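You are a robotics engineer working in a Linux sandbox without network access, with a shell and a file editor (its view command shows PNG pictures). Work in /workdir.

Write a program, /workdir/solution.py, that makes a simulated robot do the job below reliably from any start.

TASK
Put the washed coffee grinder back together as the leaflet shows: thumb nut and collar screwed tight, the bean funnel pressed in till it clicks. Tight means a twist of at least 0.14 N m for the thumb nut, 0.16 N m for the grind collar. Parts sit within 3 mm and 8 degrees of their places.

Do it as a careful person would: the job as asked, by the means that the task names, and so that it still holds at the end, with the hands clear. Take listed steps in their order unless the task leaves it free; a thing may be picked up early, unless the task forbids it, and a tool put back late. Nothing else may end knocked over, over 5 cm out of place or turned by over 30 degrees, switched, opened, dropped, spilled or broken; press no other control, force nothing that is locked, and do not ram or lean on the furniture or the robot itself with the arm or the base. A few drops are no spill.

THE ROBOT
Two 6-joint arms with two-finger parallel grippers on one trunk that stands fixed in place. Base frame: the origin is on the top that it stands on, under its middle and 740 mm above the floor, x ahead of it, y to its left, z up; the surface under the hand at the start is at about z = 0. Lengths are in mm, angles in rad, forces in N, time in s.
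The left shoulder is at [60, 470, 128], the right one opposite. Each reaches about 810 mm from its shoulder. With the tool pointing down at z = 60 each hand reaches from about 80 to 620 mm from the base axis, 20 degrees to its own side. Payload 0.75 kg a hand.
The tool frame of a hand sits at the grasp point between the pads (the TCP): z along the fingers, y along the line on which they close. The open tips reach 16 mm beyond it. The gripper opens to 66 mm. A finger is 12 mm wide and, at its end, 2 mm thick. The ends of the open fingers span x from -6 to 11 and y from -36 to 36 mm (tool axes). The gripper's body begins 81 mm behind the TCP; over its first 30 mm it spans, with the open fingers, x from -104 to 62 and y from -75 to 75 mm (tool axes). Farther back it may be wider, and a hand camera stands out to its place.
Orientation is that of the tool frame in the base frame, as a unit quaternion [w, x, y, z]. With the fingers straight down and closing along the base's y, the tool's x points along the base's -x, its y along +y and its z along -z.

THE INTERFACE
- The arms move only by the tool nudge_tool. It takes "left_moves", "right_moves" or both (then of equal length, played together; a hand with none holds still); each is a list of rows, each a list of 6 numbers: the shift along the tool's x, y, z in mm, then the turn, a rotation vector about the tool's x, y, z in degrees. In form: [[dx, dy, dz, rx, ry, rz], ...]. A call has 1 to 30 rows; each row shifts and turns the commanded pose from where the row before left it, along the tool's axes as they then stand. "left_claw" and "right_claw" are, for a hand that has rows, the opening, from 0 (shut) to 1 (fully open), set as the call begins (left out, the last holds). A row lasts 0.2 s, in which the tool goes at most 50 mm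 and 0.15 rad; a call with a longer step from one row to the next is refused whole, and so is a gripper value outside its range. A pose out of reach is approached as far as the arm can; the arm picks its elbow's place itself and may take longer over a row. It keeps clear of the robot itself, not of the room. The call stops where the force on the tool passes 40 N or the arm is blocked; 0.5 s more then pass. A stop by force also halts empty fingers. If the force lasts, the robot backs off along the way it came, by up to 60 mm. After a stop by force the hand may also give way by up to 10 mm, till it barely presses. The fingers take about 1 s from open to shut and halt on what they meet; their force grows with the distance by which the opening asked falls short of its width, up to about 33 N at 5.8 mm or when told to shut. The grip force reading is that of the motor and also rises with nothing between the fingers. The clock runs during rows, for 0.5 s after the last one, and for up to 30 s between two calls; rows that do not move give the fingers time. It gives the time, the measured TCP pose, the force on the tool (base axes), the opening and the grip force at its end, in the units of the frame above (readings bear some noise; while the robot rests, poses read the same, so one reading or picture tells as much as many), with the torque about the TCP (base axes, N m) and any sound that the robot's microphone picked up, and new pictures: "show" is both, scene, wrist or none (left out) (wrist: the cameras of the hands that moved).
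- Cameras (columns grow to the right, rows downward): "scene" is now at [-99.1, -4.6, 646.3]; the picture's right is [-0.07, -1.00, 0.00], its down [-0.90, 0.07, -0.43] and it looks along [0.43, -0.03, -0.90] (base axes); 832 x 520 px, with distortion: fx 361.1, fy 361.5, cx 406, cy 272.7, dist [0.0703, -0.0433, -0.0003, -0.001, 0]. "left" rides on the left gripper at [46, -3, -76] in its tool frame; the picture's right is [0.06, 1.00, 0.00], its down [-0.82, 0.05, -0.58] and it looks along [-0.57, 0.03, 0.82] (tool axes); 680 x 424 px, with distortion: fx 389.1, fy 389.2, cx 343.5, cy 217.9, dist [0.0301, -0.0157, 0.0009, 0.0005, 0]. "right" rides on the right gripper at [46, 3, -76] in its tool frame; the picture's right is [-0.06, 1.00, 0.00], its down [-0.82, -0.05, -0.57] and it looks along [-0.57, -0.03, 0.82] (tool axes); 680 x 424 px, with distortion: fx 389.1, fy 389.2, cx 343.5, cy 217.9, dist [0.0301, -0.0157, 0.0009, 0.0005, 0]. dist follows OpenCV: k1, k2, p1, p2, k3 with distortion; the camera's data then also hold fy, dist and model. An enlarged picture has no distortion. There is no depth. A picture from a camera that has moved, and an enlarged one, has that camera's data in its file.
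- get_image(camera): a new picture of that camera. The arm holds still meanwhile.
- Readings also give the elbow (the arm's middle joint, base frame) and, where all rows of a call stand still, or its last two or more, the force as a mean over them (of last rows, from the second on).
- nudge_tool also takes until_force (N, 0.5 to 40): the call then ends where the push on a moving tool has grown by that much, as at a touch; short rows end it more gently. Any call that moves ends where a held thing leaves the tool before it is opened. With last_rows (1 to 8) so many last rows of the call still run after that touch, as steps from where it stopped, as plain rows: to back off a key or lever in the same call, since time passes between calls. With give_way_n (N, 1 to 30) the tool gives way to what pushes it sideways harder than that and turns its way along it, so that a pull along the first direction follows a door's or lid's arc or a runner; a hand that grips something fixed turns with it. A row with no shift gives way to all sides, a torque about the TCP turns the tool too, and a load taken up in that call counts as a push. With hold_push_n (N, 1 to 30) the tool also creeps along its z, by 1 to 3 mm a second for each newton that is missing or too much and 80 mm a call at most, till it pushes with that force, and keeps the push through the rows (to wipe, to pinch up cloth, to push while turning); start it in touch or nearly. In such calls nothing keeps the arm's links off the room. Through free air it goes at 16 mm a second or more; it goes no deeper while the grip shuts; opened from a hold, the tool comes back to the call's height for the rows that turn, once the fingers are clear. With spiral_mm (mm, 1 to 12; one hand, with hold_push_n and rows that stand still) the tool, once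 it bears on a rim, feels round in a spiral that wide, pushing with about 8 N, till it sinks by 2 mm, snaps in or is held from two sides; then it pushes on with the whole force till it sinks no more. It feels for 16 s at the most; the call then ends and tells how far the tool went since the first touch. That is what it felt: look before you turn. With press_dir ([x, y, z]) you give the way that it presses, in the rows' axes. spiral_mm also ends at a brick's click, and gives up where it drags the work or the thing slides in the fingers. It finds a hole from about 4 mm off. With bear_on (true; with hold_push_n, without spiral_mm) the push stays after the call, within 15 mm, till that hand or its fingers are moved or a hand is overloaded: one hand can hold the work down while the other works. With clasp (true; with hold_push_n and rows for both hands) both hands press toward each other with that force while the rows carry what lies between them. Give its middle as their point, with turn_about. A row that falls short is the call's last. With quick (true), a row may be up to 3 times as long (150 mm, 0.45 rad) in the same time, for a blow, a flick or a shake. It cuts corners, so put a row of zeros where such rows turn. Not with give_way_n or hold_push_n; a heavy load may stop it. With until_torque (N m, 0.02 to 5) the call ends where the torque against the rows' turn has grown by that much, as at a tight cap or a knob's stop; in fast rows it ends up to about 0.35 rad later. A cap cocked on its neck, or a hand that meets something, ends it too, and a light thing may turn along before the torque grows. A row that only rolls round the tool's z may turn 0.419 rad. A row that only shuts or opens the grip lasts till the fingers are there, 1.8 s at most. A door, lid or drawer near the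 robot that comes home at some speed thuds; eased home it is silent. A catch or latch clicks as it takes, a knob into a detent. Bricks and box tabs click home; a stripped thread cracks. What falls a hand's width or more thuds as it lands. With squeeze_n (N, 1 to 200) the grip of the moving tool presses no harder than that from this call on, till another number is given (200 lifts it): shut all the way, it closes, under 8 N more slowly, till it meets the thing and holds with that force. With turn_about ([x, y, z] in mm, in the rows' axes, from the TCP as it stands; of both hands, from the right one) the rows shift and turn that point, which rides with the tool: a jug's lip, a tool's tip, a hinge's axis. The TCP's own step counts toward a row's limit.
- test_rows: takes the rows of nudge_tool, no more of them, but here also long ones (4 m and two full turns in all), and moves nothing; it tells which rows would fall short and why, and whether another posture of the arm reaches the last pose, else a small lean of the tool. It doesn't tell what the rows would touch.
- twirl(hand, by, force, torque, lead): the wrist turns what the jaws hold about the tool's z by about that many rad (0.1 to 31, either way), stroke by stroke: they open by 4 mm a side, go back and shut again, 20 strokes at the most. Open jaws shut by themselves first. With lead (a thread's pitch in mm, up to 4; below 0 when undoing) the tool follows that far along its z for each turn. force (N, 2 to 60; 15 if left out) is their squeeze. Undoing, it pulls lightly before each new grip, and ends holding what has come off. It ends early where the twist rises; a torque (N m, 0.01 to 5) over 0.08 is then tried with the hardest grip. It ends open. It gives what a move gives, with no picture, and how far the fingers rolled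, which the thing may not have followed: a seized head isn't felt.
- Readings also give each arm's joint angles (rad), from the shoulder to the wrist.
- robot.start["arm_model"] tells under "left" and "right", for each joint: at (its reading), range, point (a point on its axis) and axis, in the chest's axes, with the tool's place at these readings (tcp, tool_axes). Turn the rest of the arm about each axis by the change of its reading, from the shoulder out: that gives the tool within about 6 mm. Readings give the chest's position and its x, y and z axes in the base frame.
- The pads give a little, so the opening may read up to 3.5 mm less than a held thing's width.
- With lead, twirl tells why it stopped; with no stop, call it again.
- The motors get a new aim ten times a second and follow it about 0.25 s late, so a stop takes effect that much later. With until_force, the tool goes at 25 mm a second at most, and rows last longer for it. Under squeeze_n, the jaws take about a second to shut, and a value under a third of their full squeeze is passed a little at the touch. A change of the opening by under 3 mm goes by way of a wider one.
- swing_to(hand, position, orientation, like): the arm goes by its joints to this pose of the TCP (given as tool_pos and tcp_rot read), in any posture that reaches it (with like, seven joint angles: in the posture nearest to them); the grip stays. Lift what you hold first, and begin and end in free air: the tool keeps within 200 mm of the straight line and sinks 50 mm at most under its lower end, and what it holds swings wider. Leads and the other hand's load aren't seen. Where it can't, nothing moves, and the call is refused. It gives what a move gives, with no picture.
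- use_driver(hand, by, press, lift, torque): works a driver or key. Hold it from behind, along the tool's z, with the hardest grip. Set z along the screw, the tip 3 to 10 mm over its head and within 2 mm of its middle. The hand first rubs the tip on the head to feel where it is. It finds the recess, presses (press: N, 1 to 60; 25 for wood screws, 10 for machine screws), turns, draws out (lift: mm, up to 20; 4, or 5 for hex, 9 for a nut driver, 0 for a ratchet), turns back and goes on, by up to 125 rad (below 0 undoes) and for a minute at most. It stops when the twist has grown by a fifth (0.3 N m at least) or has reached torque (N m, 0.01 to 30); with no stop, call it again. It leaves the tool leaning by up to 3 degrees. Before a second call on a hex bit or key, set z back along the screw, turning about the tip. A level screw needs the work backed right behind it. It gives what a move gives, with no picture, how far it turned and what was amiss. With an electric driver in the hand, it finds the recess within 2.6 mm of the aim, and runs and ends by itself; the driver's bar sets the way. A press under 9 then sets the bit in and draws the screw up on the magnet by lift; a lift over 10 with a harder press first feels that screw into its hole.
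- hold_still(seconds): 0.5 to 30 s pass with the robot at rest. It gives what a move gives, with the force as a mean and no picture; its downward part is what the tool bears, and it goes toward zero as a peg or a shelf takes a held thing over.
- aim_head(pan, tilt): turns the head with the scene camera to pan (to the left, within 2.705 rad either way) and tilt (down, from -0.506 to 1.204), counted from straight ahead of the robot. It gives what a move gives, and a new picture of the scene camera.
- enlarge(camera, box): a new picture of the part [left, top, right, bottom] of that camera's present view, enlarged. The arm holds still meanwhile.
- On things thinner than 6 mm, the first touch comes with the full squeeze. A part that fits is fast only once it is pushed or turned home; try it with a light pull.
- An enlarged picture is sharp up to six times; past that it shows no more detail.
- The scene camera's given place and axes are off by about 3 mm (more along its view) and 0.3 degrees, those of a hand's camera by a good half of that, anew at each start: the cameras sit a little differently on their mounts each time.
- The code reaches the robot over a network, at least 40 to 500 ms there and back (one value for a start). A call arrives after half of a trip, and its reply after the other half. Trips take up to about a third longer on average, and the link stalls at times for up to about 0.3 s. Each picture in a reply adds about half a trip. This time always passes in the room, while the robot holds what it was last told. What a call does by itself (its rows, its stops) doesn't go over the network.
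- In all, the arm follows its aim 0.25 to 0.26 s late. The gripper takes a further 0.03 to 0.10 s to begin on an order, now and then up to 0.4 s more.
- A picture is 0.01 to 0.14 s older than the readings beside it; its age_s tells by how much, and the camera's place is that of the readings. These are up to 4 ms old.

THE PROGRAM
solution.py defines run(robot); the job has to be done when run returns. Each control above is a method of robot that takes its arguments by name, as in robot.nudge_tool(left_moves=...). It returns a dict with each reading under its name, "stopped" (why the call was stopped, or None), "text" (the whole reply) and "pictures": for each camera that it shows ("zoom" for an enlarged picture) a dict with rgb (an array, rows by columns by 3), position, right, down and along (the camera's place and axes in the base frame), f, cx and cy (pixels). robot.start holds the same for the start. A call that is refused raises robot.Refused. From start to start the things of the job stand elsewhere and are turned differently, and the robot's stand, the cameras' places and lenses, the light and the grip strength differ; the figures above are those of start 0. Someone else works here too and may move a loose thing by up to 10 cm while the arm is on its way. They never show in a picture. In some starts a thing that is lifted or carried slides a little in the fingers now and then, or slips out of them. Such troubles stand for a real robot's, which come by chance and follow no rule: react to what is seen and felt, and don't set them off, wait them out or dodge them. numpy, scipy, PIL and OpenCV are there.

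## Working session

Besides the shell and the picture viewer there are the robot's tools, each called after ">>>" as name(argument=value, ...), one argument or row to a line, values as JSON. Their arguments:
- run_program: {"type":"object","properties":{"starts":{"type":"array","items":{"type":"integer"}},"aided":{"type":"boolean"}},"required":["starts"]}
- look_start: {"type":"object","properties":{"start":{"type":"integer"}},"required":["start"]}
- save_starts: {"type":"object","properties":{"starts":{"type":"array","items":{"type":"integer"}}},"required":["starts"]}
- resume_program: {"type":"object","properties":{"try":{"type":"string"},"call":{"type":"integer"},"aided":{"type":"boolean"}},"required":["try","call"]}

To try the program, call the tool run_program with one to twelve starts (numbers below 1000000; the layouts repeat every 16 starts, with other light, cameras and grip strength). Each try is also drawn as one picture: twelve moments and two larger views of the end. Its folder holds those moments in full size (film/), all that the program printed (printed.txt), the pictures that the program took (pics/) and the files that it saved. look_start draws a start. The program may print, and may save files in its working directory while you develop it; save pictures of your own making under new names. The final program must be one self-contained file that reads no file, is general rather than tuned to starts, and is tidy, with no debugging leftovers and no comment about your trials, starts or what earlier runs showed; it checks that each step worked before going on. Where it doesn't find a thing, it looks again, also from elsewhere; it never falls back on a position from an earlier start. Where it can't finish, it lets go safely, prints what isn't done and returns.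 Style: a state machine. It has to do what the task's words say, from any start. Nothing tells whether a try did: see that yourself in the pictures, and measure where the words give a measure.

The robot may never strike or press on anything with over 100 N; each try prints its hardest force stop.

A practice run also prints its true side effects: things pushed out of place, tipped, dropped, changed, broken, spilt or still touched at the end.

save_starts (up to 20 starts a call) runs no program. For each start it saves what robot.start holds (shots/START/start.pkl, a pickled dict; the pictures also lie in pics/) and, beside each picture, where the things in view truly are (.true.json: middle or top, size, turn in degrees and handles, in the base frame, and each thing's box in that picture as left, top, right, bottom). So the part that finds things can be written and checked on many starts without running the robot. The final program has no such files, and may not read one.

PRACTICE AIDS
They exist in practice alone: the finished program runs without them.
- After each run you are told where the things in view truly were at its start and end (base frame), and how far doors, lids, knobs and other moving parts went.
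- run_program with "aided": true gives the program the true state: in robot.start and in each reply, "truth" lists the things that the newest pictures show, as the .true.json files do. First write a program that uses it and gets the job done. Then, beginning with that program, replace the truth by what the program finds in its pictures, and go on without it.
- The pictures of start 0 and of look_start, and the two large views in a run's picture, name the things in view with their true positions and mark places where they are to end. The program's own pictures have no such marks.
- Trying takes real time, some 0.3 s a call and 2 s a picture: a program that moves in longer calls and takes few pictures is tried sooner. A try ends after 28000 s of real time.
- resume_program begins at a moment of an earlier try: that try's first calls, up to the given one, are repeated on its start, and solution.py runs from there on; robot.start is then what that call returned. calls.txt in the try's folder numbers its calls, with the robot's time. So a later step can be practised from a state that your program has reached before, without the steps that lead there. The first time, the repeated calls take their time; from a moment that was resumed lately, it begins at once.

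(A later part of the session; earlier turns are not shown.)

>>> run_program(
  starts=[14,46,62,78],
  aided=true,
)

```text
start 14: the program ran to its end; ended at 1201 s after 604 calls; force stops 0; side effects: none; picture: runs/028_start14/film.png
truly, at the start (base frame, mm): dosing cup middle [170.0, -68.0, 31.0], turned 50.0 degrees; grounds chute middle [401.0, 447.0, 22.0], turned 90.0 degrees; sweeper wheel middle [442.0, 168.0, 5.0], turned -159.0 degrees; cone burr middle [207.0, 270.0, 11.0], turned -57.0 degrees; ring burr middle [291.0, 252.0, 12.0], turned 34.0 degrees; silicone seal middle [176.0, 346.0, 5.0], turned -139.0 degrees; finger guard middle [255.0, -227.0, 28.0], turned 151.0 degrees; funnel lid middle [483.0, -315.0, 16.0], turned 36.0 degrees; thumb nut middle [285.0, 184.0, 7.0], turned -116.0 degrees; grind collar middle [443.0, 261.0, 27.0], turned -169.0 degrees; bean funnel middle [535.0, -135.0, 40.0], turned 124.0 degrees; grinder body middle [375.0, 40.0, 99.0], turned -90.0 degrees
truly, at the end (base frame, mm): dosing cup middle [319.0, -12.0, 47.0], turned 127.0 degrees; grounds chute middle [338.0, -11.0, 121.0], turned -88.0 degrees; ring burr middle [417.0, -9.0, 180.0], turned -88.0 degrees; silicone seal middle [415.0, -8.0, 200.0], turned 101.0 degrees; finger guard middle [417.0, -9.0, 252.0], turned 152.0 degrees; funnel lid middle [415.0, -8.0, 293.0], turned -52.0 degrees; thumb nut middle [416.0, -8.0, 193.0], turned 125.0 degrees; grind collar middle [416.0, -8.0, 188.0], turned 148.0 degrees; bean funnel middle [416.0, -8.0, 245.0], turned 128.0 degrees
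## body [375.0, 39.0, 99.0] -90.0 [421.1 117.7  74.6]
## body [377.0, 26.0, 99.0] -90.0 [431.5 105.9  72.2]
## body [378.0, 20.0, 99.0] -90.0 [435.   99.1  71.7]
## body [379.0, 13.0, 99.0] -90.0 [436.3  92.   71.6]
## body [379.0, 7.0, 99.0] -89.0 [436.8  86.9  71.2]
## body [379.0, 4.0, 99.0] -89.0 [433.7  83.2  69.1]
## body [380.0, -3.0, 99.0] -89.0 [432.7  76.6  69.6]
## body [381.0, -9.0, 99.0] -88.0 [432.1  70.   68.7]
The dosing cup is in place.
The grounds chute is in place.
The sweeper wheel is in place.
The cone burr is in place.
The thumb nut withstands 0.34 N m.
The thumb nut is in place.
The ring burr is in place.
The grind collar withstands 0.40 N m.
The grind collar is in place.
The silicone seal is in place.
The bean funnel is in place.
The finger guard is in place.
The funnel lid is in place.
The grinder is put together.
time 1200.5 calls 604

start 46: the program ran to its end; ended at 1389 s after 696 calls; force stops 0; side effects: none; picture: runs/028_start46/film.png
truly, at the start (base frame, mm): dosing cup middle [170.0, -68.0, 31.0], turned 50.0 degrees; grounds chute middle [401.0, 447.0, 22.0], turned 90.0 degrees; sweeper wheel middle [442.0, 168.0, 5.0], turned -159.0 degrees; cone burr middle [207.0, 270.0, 11.0], turned -57.0 degrees; ring burr middle [291.0, 252.0, 12.0], turned 34.0 degrees; silicone seal middle [176.0, 346.0, 5.0], turned -139.0 degrees; finger guard middle [255.0, -227.0, 28.0], turned 151.0 degrees; funnel lid middle [483.0, -315.0, 16.0], turned 36.0 degrees; thumb nut middle [285.0, 184.0, 7.0], turned -116.0 degrees; grind collar middle [443.0, 261.0, 27.0], turned -169.0 degrees; bean funnel middle [535.0, -135.0, 40.0], turned 124.0 degrees; grinder body middle [375.0, 40.0, 99.0], turned -90.0 degrees
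truly, at the end (base frame, mm): dosing cup middle [318.0, -11.0, 47.0], turned 126.0 degrees; grounds chute middle [338.0, -11.0, 121.0], turned -88.0 degrees; ring burr middle [416.0, -9.0, 180.0], turned -88.0 degrees; silicone seal middle [417.0, -8.0, 200.0], turned 102.0 degrees; finger guard middle [416.0, -8.0, 252.0], turned -163.0 degrees; funnel lid middle [415.0, -8.0, 293.0], turned -52.0 degrees; thumb nut middle [416.0, -9.0, 193.0], turned 123.0 degrees; grind collar middle [416.0, -9.0, 188.0], turned 133.0 degrees; bean funnel middle [416.0, -9.0, 245.0], turned 128.0 degrees
## body [375.0, 39.0, 99.0] -90.0 [422.1 112.6  75.5]
## body [377.0, 28.0, 99.0] -90.0 [431.8 101.8  74. ]
## body [378.0, 20.0, 99.0] -90.0 [434.2  94.6  73.4]
## body [379.0, 12.0, 99.0] -89.0 [434.7  86.8  72.9]
## body [379.0, 7.0, 99.0] -89.0 [434.6  81.7  73. ]
## body [379.0, 3.0, 99.0] -89.0 [433.3  77.6  73.1]
## body [380.0, -1.0, 99.0] -89.0 [433.5  73.2  73.3]
## body [381.0, -5.0, 99.0] -89.0 [433.6  69.   74.3]
## body [381.0, -11.0, 99.0] -89.0 [433.3  63.3  74.3]
The dosing cup is in place.
The grounds chute is in place.
The sweeper wheel is in place.
The cone burr is in place.
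Trouble: a part slipped out of the fingers
Trouble: a part slipped out of the fingers
Trouble: a part slipped out of the fingers
The thumb nut withstands 0.35 N m.
The thumb nut is in place.
The ring burr is in place.
The grind collar withstands 0.39 N m.
The grind collar is in place.
The silicone seal is in place.
The bean funnel is in place.
The finger guard is in place.
The funnel lid is in place.
The grinder is put together.
time 1388.5 calls 696

start 62: the program ran to its end; ended at 1253 s after 688 calls; force stops 0; side effects: none; picture: runs/028_start62/film.png
truly, at the start (base frame, mm): dosing cup middle [170.0, -68.0, 31.0], turned 50.0 degrees; grounds chute middle [401.0, 447.0, 22.0], turned 90.0 degrees; sweeper wheel middle [442.0, 168.0, 5.0], turned -159.0 degrees; cone burr middle [207.0, 270.0, 11.0], turned -57.0 degrees; ring burr middle [291.0, 252.0, 12.0], turned 34.0 degrees; silicone seal middle [176.0, 346.0, 5.0], turned -139.0 degrees; finger guard middle [255.0, -227.0, 28.0], turned 151.0 degrees; funnel lid middle [483.0, -315.0, 16.0], turned 36.0 degrees; thumb nut middle [285.0, 184.0, 7.0], turned -116.0 degrees; grind collar middle [443.0, 260.0, 27.0], turned -169.0 degrees; bean funnel middle [535.0, -135.0, 40.0], turned 124.0 degrees; grinder body middle [375.0, 40.0, 99.0], turned -90.0 degrees
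truly, at the end (base frame, mm): dosing cup middle [316.0, -9.0, 47.0], turned -70.0 degrees; grounds chute middle [335.0, -9.0, 121.0], turned -89.0 degrees; ring burr middle [413.0, -8.0, 180.0], turned -90.0 degrees; silicone seal middle [412.0, -8.0, 200.0], turned 100.0 degrees; finger guard middle [412.0, -8.0, 252.0], turned -179.0 degrees; funnel lid middle [413.0, -7.0, 293.0], turned -39.0 degrees; thumb nut middle [413.0, -8.0, 193.0], turned 163.0 degrees; grind collar middle [413.0, -8.0, 188.0], turned 146.0 degrees; bean funnel middle [413.0, -8.0, 245.0], turned 126.0 degrees
## body [375.0, 38.0, 99.0] -90.0 [421.6 115.1  74.2]
## body [377.0, 27.0, 99.0] -90.0 [432.8 103.8  72.8]
## body [378.0, 20.0, 99.0] -90.0 [436.1  97.2  71.7]
## body [378.0, 13.0, 99.0] -90.0 [437.7  90.6  71.9]
## body [378.0, 7.0, 99.0] -90.0 [438.4  85.1  71.7]
## body [378.0, 3.0, 99.0] -90.0 [438.9  80.4  70.9]
## body [378.0, -1.0, 99.0] -89.0 [438.9  76.2  71.7]
## body [378.0, -5.0, 99.0] -90.0 [439.5  72.7  70.7]
## body [378.0, -8.0, 99.0] -89.0 [439.8  69.9  70.5]
The dosing cup is in place.
The grounds chute is in place.
The sweeper wheel is in place.
The cone burr is in place.
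The thumb nut withstands 0.46 N m.
The thumb nut is in place.
The ring burr is in place.
The grind collar withstands 0.48 N m.
The grind collar is in place.
The silicone seal is in place.
The bean funnel is in place.
The finger guard is in place.
The funnel lid is in place.
The grinder is put together.
time 1253.3 calls 688

start 78: the program ran to its end; ended at 1030 s after 422 calls; force stops 0; side effects: none; picture: runs/028_start78/film.png
truly, at the start (base frame, mm): dosing cup middle [170.0, -68.0, 31.0], turned 50.0 degrees; grounds chute middle [401.0, 447.0, 22.0], turned 90.0 degrees; sweeper wheel middle [442.0, 168.0, 5.0], turned -159.0 degrees; cone burr middle [207.0, 270.0, 11.0], turned -57.0 degrees; ring burr middle [291.0, 252.0, 12.0], turned 34.0 degrees; silicone seal middle [176.0, 346.0, 5.0], turned -139.0 degrees; finger guard middle [255.0, -227.0, 28.0], turned 151.0 degrees; funnel lid middle [483.0, -315.0, 16.0], turned 36.0 degrees; thumb nut middle [285.0, 184.0, 7.0], turned -116.0 degrees; grind collar middle [443.0, 260.0, 27.0], turned -169.0 degrees; bean funnel middle [535.0, -135.0, 40.0], turned 124.0 degrees; grinder body middle [375.0, 40.0, 99.0], turned -90.0 degrees
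truly, at the end (base frame, mm): dosing cup middle [318.0, -9.0, 47.0], turned 111.0 degrees; grounds chute middle [337.0, -9.0, 121.0], turned -89.0 degrees; sweeper wheel middle [415.0, -8.0, 160.0], turned 92.0 degrees; cone burr middle [415.0, -8.0, 175.0], turned -179.0 degrees; ring burr middle [291.0, 252.0, 12.0], turned 34.0 degrees; silicone seal middle [176.0, 346.0, 5.0], turned -139.0 degrees; finger guard middle [255.0, -227.0, 28.0], turned 151.0 degrees; funnel lid middle [483.0, -315.0, 16.0], turned 36.0 degrees; thumb nut middle [415.0, -8.0, 193.0], turned 108.0 degrees; grind collar middle [443.0, 260.0, 27.0], turned -169.0 degrees; bean funnel middle [535.0, -135.0, 40.0], turned 124.0 degrees
## body [375.0, 39.0, 99.0] -90.0 [421.9 116.2  74.7]
## body [377.0, 27.0, 99.0] -90.0 [434.3 104.6  72.9]
## body [378.0, 20.0, 99.0] -90.0 [436.4  97.7  72. ]
## body [379.0, 13.0, 99.0] -90.0 [436.9  91.3  71.8]
## body [379.0, 7.0, 99.0] -90.0 [438.1  85.4  72.2]
## body [380.0, 4.0, 99.0] -89.0 [438.9  82.2  72.1]
## body [380.0, 0.0, 99.0] -89.0 [439.3  78.7  72.2]
## body [380.0, -5.0, 99.0] -89.0 [439.3  73.6  72.7]
## body [380.0, -8.0, 99.0] -89.0 [439.2  70.6  72.8]
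The dosing cup is in place.
The grounds chute is in place.
The sweeper wheel is in place.
The cone burr is in place.
Trouble: a part slipped out of the fingers
Trouble: a part slipped out of the fingers
Trouble: a part slipped out of the fingers
Trouble: a part slipped out of the fingers
Trouble: a part slipped out of the fingers
Trouble: a part slipped out of the fingers
Trouble: a part slipped out of the fingers
Not done: thumb nut, ring burr, grind collar, silicone seal, bean funnel, finger guard, funnel lid
time 1029.6 calls 422
```

```bash
cd /workdir && ls && cat build.sh && wc -l src/* && tail -n 80 runs/028_start78/printed.txt
```

```text
__pycache__
build.sh
pics
runs
shots
solution.py
src
start0
work
#!/bin/bash
cd /workdir; cat src/[a-z]_*.py > solution.py
for f in "$@"; do cat work/$f.py >> solution.py; done
python -m py_compile solution.py
    94 src/a_geom.py
   186 src/b_shapes.py
   242 src/c_fit.py
   232 src/d_models.py
    68 src/e_belief.py
   144 src/f_arm.py
   301 src/g_rig.py
   302 src/h_plan.py
   162 src/i_find.py
   661 src/j_job.py
  2392 total
## body [375.0, 39.0, 99.0] -90.0 [421.9 116.2  74.7]
## body [377.0, 27.0, 99.0] -90.0 [434.3 104.6  72.9]
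## body [378.0, 20.0, 99.0] -90.0 [436.4  97.7  72. ]
## body [379.0, 13.0, 99.0] -90.0 [436.9  91.3  71.8]
## body [379.0, 7.0, 99.0] -90.0 [438.1  85.4  72.2]
## body [380.0, 4.0, 99.0] -89.0 [438.9  82.2  72.1]
## body [380.0, 0.0, 99.0] -89.0 [439.3  78.7  72.2]
## body [380.0, -5.0, 99.0] -89.0 [439.3  73.6  72.7]
## body [380.0, -8.0, 99.0] -89.0 [439.2  70.6  72.8]
The dosing cup is in place.
The grounds chute is in place.
The sweeper wheel is in place.
The cone burr is in place.
Trouble: a part slipped out of the fingers
Trouble: a part slipped out of the fingers
Trouble: a part slipped out of the fingers
Trouble: a part slipped out of the fingers
Trouble: a part slipped out of the fingers
Trouble: a part slipped out of the fingers
Trouble: a part slipped out of the fingers
Not done: thumb nut, ring burr, grind collar, silicone seal, bean funnel, finger guard, funnel lid
time 1029.6 calls 422
```

```bash
cd /workdir && cat src/j_job.py
```

```text
# ---------------------------------------------------------------- the job

HEAD_POSES = [(0, 0.97), (0.3, 0.85), (-0.3, 0.85)]
MOST_TROUBLES = 7
MOST_LOOKS = 12
ROLL_LIMIT = 2.85
FINGERS = (0, 0, 11)
PAD_FRICTION = 0.65


class Job:
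    """The state machine: every state is a method that returns the next one."""

    def __init__(self, robot):
        self.rig = Rig(robot)
        self.todo = list(PARTS)
        self.arm = self.rig.arms[0]
        self.uncalibrated = list(self.rig.arms)
        self.grip = self.rest = self.origin = self.places = None
        self.surveyed = False
        self.looks, self.turn = 0, 0.0
        self.begin_part()

    def begin_part(self):
        self.troubles = self.attempts = 0
        self.screwed, self.tight = 0.0, False

    @property
    def part(self):
        return self.todo[0]

    def run(self):
        state = self.choose
        while state:
            try:
                state = state()
            except (Trouble, self.rig.robot.Refused) as trouble:
                print("Trouble:", trouble)
                self.troubles += 1
                state = self.recover if self.todo and self.troubles < MOST_TROUBLES + 3 else None
        if self.todo:
            print("Not done:", ", ".join(part.name for part in self.todo))
        else:
            print("The grinder is put together.")

    def choose(self):
        if not self.todo or self.troubles >= MOST_TROUBLES:
            return self.finish
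        if not self.surveyed or self.part in self.missing():
            return self.survey
        return self.inspect if self.rig.carrier[self.part] is BODY else self.plan

    def finish(self):
        for arm in self.rig.arms:
            self.park(arm)

    # Ways through the room.

    def within_reach(self, arm, tool):
        """The pose, leaning about the fingertips as far as the arm needs it to."""
        heading = arm.heading(tool[:3, 3])
        for lean in sorted(np.arange(44, -45, -1) * DEG, key=abs):
            leaning = about(apply(tool, FINGERS), lean * np.array([np.sin(heading), -np.cos(heading), 0])) @ tool
            if in_range(self.rig.joints_for(arm, leaning)):
                return leaning
        raise Trouble("a pose is out of reach")

    def travel(self, arm, tool):
        rig, load = self.rig, self.rig.held(arm)
        points = hand_points(round(arm.gap))
        if load:
            points = np.vstack([points, apply(rig.belief[load], part_points(load))])
        room = Room(rig, arm)
        way = room.way_to(rig.joints_for(arm, tool), points)
        if way is None and room.clearance([arm.joints], points) < 30:
            rig.drive(arm, room.way_out(points), pace=8)
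            way = room.way_to(rig.joints_for(arm, tool), points)
        if way is None:
            raise Trouble("there is no clear way")
        rig.drive(arm, way, pace=20 if load else 45)

    def rise(self, by, pace=12):
        self.rig.slide(self.arm, self.within_reach(self.arm, raised(self.rig.tool(self.arm), by)), pace)

    def park(self, arm):
        tool = shift(*arm.shoulder[:2], 0) @ shift(200, -50 * arm.sign, 300) @ downward(-0.2 * arm.sign)
        if norm(self.rig.tool(arm)[:3, 3] - tool[:3, 3]) > 40:
            self.travel(arm, tool)

    def use(self, arm):
        self.park(self.rig.other(arm))
        self.arm = arm

    def use_nearer_arm(self):
        place = self.rig.where(self.part)[:3, 3]
        self.use(min(self.rig.arms, key=lambda arm: norm(arm.shoulder - place)))

    # Finding out where things are.

    def missing(self):
        return [part for part in self.todo if part not in self.rig.carrier]

    def find(self, view, parts):
        find_parts(self.rig, view, parts, fallen=self.part if self.troubles else None)

    def survey(self):
        """Looks over the whole table with the head's camera."""
        rig = self.rig
        for arm in rig.arms:
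            self.park(arm)
        rig.aim_head(*HEAD_POSES[0 if BODY in rig.carrier else self.troubles % len(HEAD_POSES)])
        view = rig.wide_view(TABLE)
        if not (BODY in rig.carrier and self.follow_grinder(view) or find_body(rig, view)):
            raise Trouble("the grinder is not in sight")
        if not find_leaflet(rig, rig.overview):
            find_leaflet(rig, view)
        for part in self.todo:
            if part in rig.carrier and rig.is_gone(view, part):
                rig.forget(part)
        if self.troubles and self.part not in rig.carrier:
            find_on_seat(rig, view, self.part)
        self.find(view, self.missing())
        self.places, self.looks, self.surveyed = places_to_search(rig, view), 0, True
        return self.calibrate

    def follow_grinder(self, view):
        return self.rig.follow(view, BODY, standing(6, 3), 0.45)

    def watch_grinder(self):
        """Looks with the head's camera whether the grinder still stands where it did."""
        rig = self.rig
        view = rig.close_view(apply(rig.where(BODY), (0, 0, 70)))
        rig.prepare(view, [BODY])
        in_sight = len(visible_edges(view, BODY.shape, rig.where(BODY))) > 220
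        if in_sight and not self.follow_grinder(view) and rig.is_gone(view, BODY):
            raise Trouble("the grinder is not where it was seen")

    def calibrate(self):
        """Each hand looks at its fingers and at the grinder, to learn where it truly is."""
        if not self.uncalibrated:
            return self.seek
        rig, arm = self.rig, self.uncalibrated[0]
        self.use(arm)
        shaft = apply(rig.where(BODY), (SHAFT_X, 0, 260))
        for swing, back, gap in ((0.0, 130, FULL_GAP), (0.7 * arm.sign, 100, 36)):
            tool = shift(*shaft) @ rot_z(arm.heading(shaft) - swing) @ shift(-back, 0, 0) @ downward(0)
            beyond = max(0, norm((tool[:3, 3] - arm.shoulder)[:2]) - 490)
            tool = shift(*beyond * unit((arm.shoulder - tool[:3, 3]) * (1, 1, 0))) @ tool
            if not rig.locate(self.look_from(self.within_reach(arm, tool), gap), BODY):
                raise Trouble("the grinder is not where it was seen")
        self.uncalibrated.pop(0)
        return self.calibrate

    def seek(self):
        """Looks with a hand's camera for the parts that the head's camera did not show."""
        rig, places = self.rig, self.places
        if not self.missing() or not len(places) or self.looks == MOST_LOOKS:
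            if self.part in self.missing():
                raise Trouble("the " + self.part.name + " is not to be found")
            return self.choose
        seeds = places[::max(1, len(places) // 300)]
        gaps = norm(places[:, :2] - seeds[:, None, :2], axis=2)
        gaps = gaps[((gaps < 50) @ places[:, 3]).argmax()]
        spots, self.places = places[gaps < 80, :3], places[gaps > 40]
        self.looks += 1
        for _, arm, tool in cheapest((cost, arm, tool) for arm in rig.arms
                                     for cost, tool in Room(rig, arm).viewpoints(spots[::3], 250)[:1])[:1]:
            self.use(arm)
            view = self.look_from(tool, FULL_GAP)
            rig.locate(view, BODY)
            self.find(view, self.missing())
            rig.prepare(view)
            near = norm(self.places[:, :3] - view.pose[:3, 3], axis=1) < 380
            self.places = self.places[~(near & view.sees(self.places[:, :3]))]
        return self.seek

    def look_from(self, tool, gap):
        rig, arm = self.rig, self.arm
        if abs(arm.gap - gap) > 1:
            rig.set_gap(arm, gap)
        self.travel(arm, tool)
        view = rig.hand_view(arm)
        rig.check_camera(arm, view)
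        return view

    # Picking a part up.

    def plan(self):
        """Chooses the hand and its grip; another good one after each trouble."""
        options = Planner(self.rig, self.part).options(1.2)
        if not options:
            raise Trouble("no hand can take the " + self.part.name)
        good = [option for option in options if option[0] < options[0][0] + 1]
        _, arm, self.grip, self.rest = good[3 * self.troubles % len(good)]
        self.use(arm)
        return self.approach

    def grasp_pose(self, rise=0.0):
        return self.rig.where(self.part) @ self.grip.backed(rise)

    def viewpoint(self, near):
        """A pose from which the hand sees the part; another one after each trouble."""
        spots = apply(self.rig.where(self.part), part_points(self.part))
        options = Room(self.rig, self.arm).viewpoints(spots, 165 + self.part.radius, near)
        if not options:
            raise Trouble("the hand cannot get a view of the " + self.part.name)
        return options[min(2 * self.troubles, len(options) - 1)][1]

    def find_anew(self, view, part):
        self.rig.forget(part)
        self.find(view, [part])
        if part not in self.rig.carrier:
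            raise Trouble("the " + part.name + " is not where it was seen")

    def has_moved(self, view):
        """Finds the part in a hand's view; True if it is not as it was when the grip was chosen."""
        rig, part = self.rig, self.part
        before = rig.where(part)
        if not rig.follow(view, part, standing(6, 6 if has_heading(part, before) else 0, before)):
            self.find_anew(view, part)
        if part is not CHUTE:
            if has_fallen(rig.where(part)) or self.troubles and part.underhold and rig.carrier[part] is None:
                rig.read_ends(view, part)
            if part.period:
                rig.read_turn(view, part)
        change = to_twist(inv(before) @ rig.where(part))
        return norm(change[:3]) > 10 or norm(change[3:]) > 5 * DEG

    def approach(self):
        """Looks at the part and its neighbours from close by."""
        rig, arm = self.rig, self.arm
        view = self.look_from(self.viewpoint(self.grasp_pose()), self.grip.opening)
        moved = self.has_moved(view)
        for other in self.todo[1:]:
            near = other in rig.carrier and norm((rig.where(other) - rig.where(self.part))[:3, 3]) < 200
            if near and rig.is_gone(view, other):
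                self.find_anew(view, other)
                moved = True
        if moved:
            self.plan()
        return self.hover if self.arm is arm else self.approach

    def hover(self):
        """Brings the open fingers over the part, and looks once more."""
        if not self.has_moved(self.look_from(self.grasp_pose(self.grip.rise), self.grip.opening)):
            return self.take
        self.attempts += 1
        if self.attempts > 4:
            raise Trouble("the " + self.part.name + " is seen differently each time")
        return self.plan

    def gripping(self):
        return max(0.6, self.grip.hold.width - 4.5) < self.arm.gap < self.grip.hold.width + 2.5

    def take(self):
        rig, arm, part, grip = self.rig, self.arm, self.part, self.grip
        rig.settle(arm, self.grasp_pose(grip.rise - 3), PAD, level=1.2, height=3)
        rig.settle(arm, self.grasp_pose(), PAD, level=1.2, height=0.9)
        rig.bear(arm)
        rig.set_gap(arm, 0, part.squeeze)
        if not self.gripping():
            raise Trouble("the fingers did not close on the " + part.name)
        arm.sighted, self.origin = arm.joints, rig.where(part)
        rig.hand_over(part, arm, spread([1, 0.7, 0.7], [1, 1.5, 2 if part.period else 0.01], grip.pose))
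        squared = about(PAD, 0.7 * grip.skew) @ rig.belief[part]
        centred = inv(about(PAD, 0.3 * grip.skew)) @ inv(grip.square)
        rig.belief.values[part] = shift(0, centred[1, 3] - squared[1, 3], 0) @ squared
        self.rise(30, pace=15)
        self.attempts = 0
        self.sight_part(turn=True)
        return self.carry if self.rest is None else self.set_down

    def look_in_hand(self):
        """A view of the held part, and whether it shows how the part lies between the fingers."""
        rig, arm, part = self.rig, self.arm, self.part
        view = rig.hand_view(arm)
        if not self.gripping():
            raise Trouble("the " + part.name + " is not in the hand")
        pads = inv(rig.belief[part]) @ shift(*PAD)
        rig.belief.loosen(part, spread([0.3, 0.1, 0.3], [0.2, 0.5, 0.2], pads))
        play = spread([3, 0.5, 3], [1.5, 8, 1.5], pads) + spread(0, [0, 0, 3 if part.period else 0])
        return view, rig.follow(view, part, play, 0.25)

    def sight_part(self, turn=False):
        view, seen = self.look_in_hand()
        if not seen:
            raise Trouble("the " + self.part.name + " does not lie right in the hand")
        if turn and self.part.period and self.part is not CHUTE:
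            self.rig.read_turn(view, self.part)
        return view

    def set_down(self):
        """Stands the held part on the table."""
        rig, arm, part = self.rig, self.arm, self.part
        self.travel(arm, self.within_reach(arm, raised(self.rest @ inv(rig.belief[part]), 30)))
        self.look_in_hand()
        rig.settle(arm, raised(self.rest @ inv(rig.belief[part]), 5), rig.belief[part][:3, 3], level=3, height=2)
        rig.slide(arm, raised(self.rest @ inv(rig.belief[part]), -1.5), pace=4, free=False)
        rig.set_gap(arm, self.grip.opening)
        if has_fallen(self.rest):
            rig.hand_over(part, None, standing(5, 5, self.rest))
        else:
            rig.note(part, upright(rig.where(part)), standing(2 + 8 * tilt_of(self.rest), 3 if part.period else 0))
        self.rise(self.grip.rise + 15)
        if not rig.locate(rig.hand_view(arm), part):
            raise Trouble("the " + part.name + " does not stand where it was put")
        return self.choose

    # Putting it in.

    def seat_pose(self, height, x=0.0, y=0.0):
        """The tool's pose that has the held part over its seat at a height, shifted by x and y."""
        rig, part = self.rig, self.part
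        return rig.where(BODY) @ shift(x, y, 0) @ part.seat_at(height, self.turn) @ inv(rig.belief[part])

    def hold_over(self, height, x, level, within, tries):
        """Brings the held part to a height over its seat, shifted by x."""
        underside = self.rig.belief[self.part][:3, 3]
        self.rig.settle(self.arm, self.seat_pose(height, x), underside, level, within, tries, pace=8)

    def on_grinder(self):
        return inv(self.rig.where(BODY)) @ self.rig.where(self.part)

    def height(self):
        return self.on_grinder()[2, 3]

    def aside(self):
        return norm((self.on_grinder() - self.part.seat)[:2, 3])

    def carry(self):
        rig, arm, part = self.rig, self.arm, self.part
        self.watch_grinder()
        options = seat_options(Room(rig, arm, [part]), part, inv(rig.belief[part]), self.grip.hold.width)
        if not options:
            raise Trouble("the " + part.name + " cannot be put in as it is held")
        self.turn = options[0][1]
        self.travel(arm, self.seat_pose(part.approach, part.standoff))
        return self.align

    def sight_grinder(self, view):
        """Finds the grinder in a view, also by the parts put in last if it shows too little of itself."""
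        seen = False
< truncated lines 343-349 >
..."""
        return np.sqrt(np.linalg.eigvalsh(self.rig.belief.scatter(self.on_grinder)[:2, :2]).max())

    def sight(self):
        rig, arm = self.rig, self.arm
        seen = self.sight_grinder(self.sight_part())
        if not seen:
            rig.belief.loosen(arm.side, np.diag((4 * OFFSET_DRIFT) ** 2) * min(1, norm(arm.joints - arm.sighted)))
        arm.sighted = arm.joints
        if not seen or self.doubt() > 0.6:
            view = rig.close_view(rig.where(self.part)[:3, 3])
            seen |= self.sight_grinder(view)
            rig.locate(view, self.part)
        if not seen:
            raise Trouble("the grinder is not where it was seen")

    def align(self):
        """Brings the held part right over its guide, looking twice on the way down."""
        part = self.part
        self.sight()
        self.hold_over(part.approach, part.standoff, level=2, within=8, tries=3)
        self.hold_over(part.entry + 9, part.standoff, level=2, within=3, tries=2)
        self.sight()
        self.hold_over(part.entry + 5, 0, level=0.6, within=2.5, tries=8)
        return self.insert if self.aside() < 3 else self.blocked

    def lower(self, rockings):
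        """Lowers the held part toward where it is let go, rocking it where it catches."""
        rig, arm, lowest = self.rig, self.arm, self.part.release
        height, stalls = self.height(), 0
        while height > lowest + 1 and stalls <= rockings and self.aside() < 5 and not (stalls and self.is_in(2.5)):
            goal = max(lowest - 1 - stalls, height - 7)
            if stalls:
                ring = [(0.7 + 0.8 * stalls) * np.array([np.cos(a), np.sin(a)]) for a in np.arange(12) * PI / 3]
                path = [rig.joints_for(arm, self.seat_pose(goal, *aside)) for aside in ring + [(0, 0)]]
            else:
                path = rig.straight(arm, self.seat_pose(goal))
            rig.drive(arm, path, pace=4, free=False)
            before, height = height, self.height()
            stalls = 0 if before - height > 2.5 else stalls + 1

    def is_in(self, slack=3.5):
        """Whether the part has entered its guide, so that it must not be pulled out again."""
        return self.aside() < 5 and self.height() < min(self.part.release + slack, self.part.entry - 0.8)

    def insert(self):
        rig, part = self.rig, self.part
        rig.latched &= part is not FUNNEL
        # Rocking the lid could lever the funnel out of its catch.
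        self.lower(max(0, self.attempts - 1) if part is LID else 3)
        if self.needs_click() and self.aside() < 3 and (part is FUNNEL or self.height() < part.entry + 5):
            return self.click_in
        if part is COLLAR and self.is_in():
            return self.start_thread
        return self.let_go if self.is_in() or part is FUNNEL and rig.latched else self.blocked

    def start_thread(self):
        """Turns the collar onto its thread with the whole arm, so that a leaning wrist cannot cock it later."""
        rig, arm, height = self.rig, self.arm, self.part.release - 7
        rig.slide(arm, self.seat_pose(height), pace=4, free=False)
        self.turn -= 0.5
        if in_range(rig.joints_for(arm, self.seat_pose(height))):
            rig.slide(arm, self.seat_pose(height), pace=4, free=False)
        return self.let_go

    def needs_click(self):
        return self.part in (FUNNEL, GUARD, LID) and not self.rig.latched

    def click_in(self):
        """Presses the funnel, a little harder each time, till its catch is heard."""
        for depth in (3, 7, 12, 18):
            self.rig.slide(self.arm, self.seat_pose(self.height() - depth), pace=3, free=False)
            if self.rig.latched:
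                return self.let_go
        self.rig.bear(self.arm)
        return self.blocked

    def blocked(self):
        self.attempts += 1
        if self.attempts > 3:
            raise Trouble("the " + self.part.name + " does not go in")
        self.rise(max(3, self.part.approach - self.height()), pace=6)
        self.rig.belief.loosen(self.part, spread(1.5, [3, 3, 3 if self.part.period else 0]))
        self.sight_part(turn=self.attempts == 2)
        return self.carry

    def expect_seated(self):
        """Notes the part where it should be once it is in its guide and let go."""
        part, height = self.part, self.part.seat[2, 3]
        if part.thread and not self.tight:
            height = max(height, part.release - self.screwed * part.thread.pitch)
        self.rig.note(part, part.seat_at(height), spread([0.4, 0.4, 1], [1, 1, 2 if part.period else 0]), BODY)

    def let_go(self):
        # The least pull would draw the funnel out of its catch.
        self.rig.bear(self.arm, 4 if self.part is FUNNEL else 0)
        self.rig.set_gap(self.arm, self.grip.hold.width + min(10, self.part.spare + 1))
        self.attempts, self.screwed, self.tight = 0, 0.0, False
        self.expect_seated()
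        self.rise(self.grip.rise + 5, pace=8)
        return self.reach_thread if self.part.thread else self.press_seal if self.part is SEAL else self.check

    def over_shaft(self, height, ahead=0.0):
        """The tool's pose with the fingertips on the shaft's axis at a height, as upright as reach allows."""
        tips = apply(self.rig.where(BODY), (SHAFT_X, 0, height))
        return self.within_reach(self.arm, shift(*tips) @ downward(self.arm.heading(tips)) @ shift(ahead, 0, -15.5))

    def press_seal(self):
        """Presses the seal flat into the collar with the fingertips."""
        rig, top = self.rig, SEAL.seat[2, 3] + SEAL.height
        self.use_nearer_arm()
        if not self.sight_grinder(self.look_from(self.over_shaft(top + 45, -PAD[0]), 38)):
            raise Trouble("the grinder is not where it was seen")
        rig.settle(self.arm, self.over_shaft(top + 27, -PAD[0]), FINGERS, level=1, height=3)
        rig.slide(self.arm, self.over_shaft(top - 1, -PAD[0]), pace=4, free=False)
        self.expect_seated()
        self.rise(30, pace=8)
        return self.check

    # Screwing it tight.

    def rolling_pose(self, rise=0.0):
        """The tool's pose on the screwed part's axis, wound back for a stroke."""
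        rig, arm = self.rig, self.arm
        tool = self.over_shaft(self.height() + self.part.thread.tips + rise)
        return rig.tool(arm, np.r_[rig.joints_for(arm, tool)[:5], -arm.sign * ROLL_LIMIT])

    def stroke_left(self):
        return ROLL_LIMIT - self.arm.sign * self.arm.aim[5]

    def free_run(self):
        """How far the part can surely be turned before it meets its seat."""
        part = self.part
        return 2 * PI * ((part.release - part.seat[2, 3]) / part.thread.pitch - 0.4 - self.screwed)

    def drag(self):
        """The twist that the fingers of a leaning hand lose by sliding up and down on the part."""
        squeeze = self.rig.reply[self.arm.side + "_gripper_force"]
        return PAD_FRICTION * squeeze * self.grip.hold.width / 1000 * np.sin(tilt_of(self.rig.tool(self.arm)))

    def turn_part(self, by, **options):
        arm, part, before = self.arm, self.part, self.arm.joints[5]
        ran = self.rig.roll(arm, by, **options)
        turns = arm.sign * (arm.joints[5] - before) / (2 * PI)
        self.screwed += turns
        self.rig.belief.values[part] = part.seat_at(max(part.seat[2, 3], self.height() - turns * part.thread.pitch))
        return ran

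    def reach_thread(self):
        """Brings the nearer hand over the part that sits on its thread."""
        rig, part = self.rig, self.part
        self.use_nearer_arm()
        self.grip = Grip(part, part.holds[0])
        view = self.look_from(self.rolling_pose(self.grip.rise), self.grip.opening)
        if not (self.sight_grinder(view) and self.sight_seated(view) and self.sits_right()):
            raise Trouble("the " + part.name + " is not on its thread")
        rig.settle(self.arm, self.rolling_pose(self.grip.rise - 3), FINGERS, level=1, height=3)
        return self.regrip

    def regrip(self):
        rig, arm, part = self.rig, self.arm, self.part
        if self.free_run() < -6 * PI:
            self.screwed = 0.0
            raise Trouble("the " + part.name + " does not get tight")
        rig.settle(arm, self.rolling_pose(), FINGERS, level=1, height=1.5, tries=4)
        if not self.screwed:
            rig.bear(arm)
        rig.set_gap(arm, 0, part.thread.squeeze)
        if not self.gripping():
            raise Trouble("the fingers did not close on the " + part.name)
        rig.bear(arm, part.thread.pitch + 1 if self.screwed else 7)
        if not self.holds_only_part():
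            return self.slacken
        return self.catch_thread if not self.screwed else self.screw if self.free_run() > 1 else self.tighten

    def hand_height(self):
        return apply(self.rig.tool(self.arm), FINGERTIP[0])[2]

    def holds_only_part(self):
        """Whether the fingertips are well on the part, and clear of what is under it."""
        return 1.5 < self.hand_height() - self.height() < self.part.height - 4

    def slacken(self):
        self.attempts += 1
        if self.attempts > 5:
            raise Trouble("the fingers get no good hold on the " + self.part.name)
        return self.wind_back

    def catch_thread(self):
        """Turns the part while bearing on it; it misses its thread if the hand drifts upward."""
        for push in (10, 13, 0):
            before = self.hand_height()
            ran = self.turn_part(1.3, until_torque=self.part.thread.tight + self.drag())
            if self.hand_height() < before + 0.6:
                return self.screw if ran else self.tighten
            self.screwed = 0.0
            self.expect_seated()
            self.rig.bear(self.arm, push)
        return self.slacken

    def screw(self):
        """Runs the part down its thread for one stroke."""
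        self.attempts, stroke = 0, min(self.stroke_left() - 0.2, self.free_run())
        ran = self.turn_part(stroke, until_torque=self.part.thread.tight + self.drag())
        return self.wind_back if ran else self.tighten

    def wind_back(self):
        """Turns the open fingers back; over the part if they lean and have little room around it."""
        rig, arm, gap = self.rig, self.arm, self.grip.hold.width + 12
        cramped = gap > FULL_GAP and tilt_of(self.rolling_pose()) < 177 * DEG
        rig.set_gap(arm, gap)
        if cramped:
            self.rise(self.grip.rise - 3, pace=8)
        if not rig.roll(arm, self.stroke_left() - 2 * ROLL_LIMIT):
            raise Trouble("the hand cannot turn back")
        if cramped:
            rig.settle(arm, self.rolling_pose(self.grip.rise - 3), FINGERS, level=1, height=3)
        return self.regrip

    def tighten(self):
        """Turns on step by step, till the part stops hard or keeps withstanding well over the twist asked for."""
        rig, arm, tight = self.rig, self.arm, self.part.thread.tight
        felt, firm = [0.0, tight], 1.5 * tight + self.drag()
        while not (felt[-1] > 3 * tight and felt[-2] > tight or sum(twist > firm for twist in felt[-14:]) >= 12):
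            loose = felt[-1] < 0.6 * tight
            if self.stroke_left() < (0.6 if loose else 0) or not self.holds_only_part():
                return self.wind_back
            self.turn_part(0.2 if loose else 0.04)
            felt.append(rig.twist(arm))
        print("The", self.part.name, "withstands %.2f N m." % np.median(felt[-3:]))
        self.tight = True
        rig.set_gap(arm, self.grip.hold.width + 12)
        self.expect_seated()
        self.rise(self.grip.rise + 5, pace=8)
        rig.belief.loosen(BODY, standing(0.7, 0.4))
        self.watch_grinder()
        return self.check

    # Checking, and putting right.

    def sight_seated(self, view):
        play = spread([2.5, 2.5, 7], [5, 5, 4 if self.part.period else 0])
        return self.rig.follow(view, self.part, play, self.part.clarity - 0.05)

    def sits_right(self):
        part, seated = self.part, self.part.seat[2, 3]
        highest = part.release if part.thread and not self.tight else seated
        level = tilt_of(self.on_grinder()) < min(6 * DEG, 2.2 / part.radius)
        return level and self.aside() < 2.5 and seated - part.leeway < self.height() < highest + part.leeway

    def verify(self, view):
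        """Whether a hand's view shows the part in its place, with the funnel in its catch."""
        rig, part = self.rig, self.part
        if not self.sight_grinder(view):
            view = rig.close_view(rig.where(part)[:3, 3])
            self.sight_grinder(view)
        if not self.sight_seated(view):
            rig.forget(part)
            raise Trouble("the " + part.name + " is not to be seen in its place")
        return self.sits_right() and not self.needs_click()

    def check(self):
        """Looks whether the part has come to sit in its place."""
        if not self.verify(self.rig.hand_view(self.arm)):
            raise Trouble("the " + self.part.name + " does not sit right")
        return self.tick_off

    def inspect(self):
        """Takes a second look at the part on the grinder, and takes it off again if it sits badly."""
        self.use_nearer_arm()
        self.expect_seated()
        right = self.verify(self.look_from(self.viewpoint(None), FULL_GAP))
        if right and (self.tight or not self.part.thread):
            return self.tick_off
        self.tight = False
        if self.part.thread and (right or self.is_in() and tilt_of(self.on_grinder()) < 8 * DEG):
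            return self.reach_thread
        return self.press_seal if self.part is SEAL and self.aside() < 4 else self.plan

    def tick_off(self):
        print("The", self.todo.pop(0).name, "is in place.")
        self.begin_part()
        return self.choose

    def recover(self):
        """Frees the hand after a trouble, so that the table can be looked over anew."""
        rig, arm = self.rig, self.arm
        self.surveyed, self.attempts = False, 0
        for side in ("left", "right"):
            rig.belief.loosen(side, np.diag(OFFSET_DRIFT ** 2))
        part = rig.held(arm)
        if part and self.gripping():
            return self.let_go if self.is_in() else self.put_back
        rig.forget(part)
        if self.grip and rig.tool(arm)[2, 3] < 330:
            rig.set_gap(arm, max(arm.gap, self.grip.hold.width + 8))
            self.rise(self.grip.rise + 15, pace=8)
        return self.choose

    def put_back(self):
        """Chooses a free spot for the held part, or else the one that it came from."""
        rig, arm, part = self.rig, self.arm, self.part
        if self.aside() < 30:
            self.rise(max(3, part.approach - self.height()), pace=4)
        planner = Planner(rig, part)
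        options = cheapest(option for spot in planner.free_spots()
                           for option in rest_options(planner.rooms[arm], self.grip, spot))
        self.rest = options[0][1] if options else self.origin
        return self.set_down


def run(robot):
    Job(robot).run()
```

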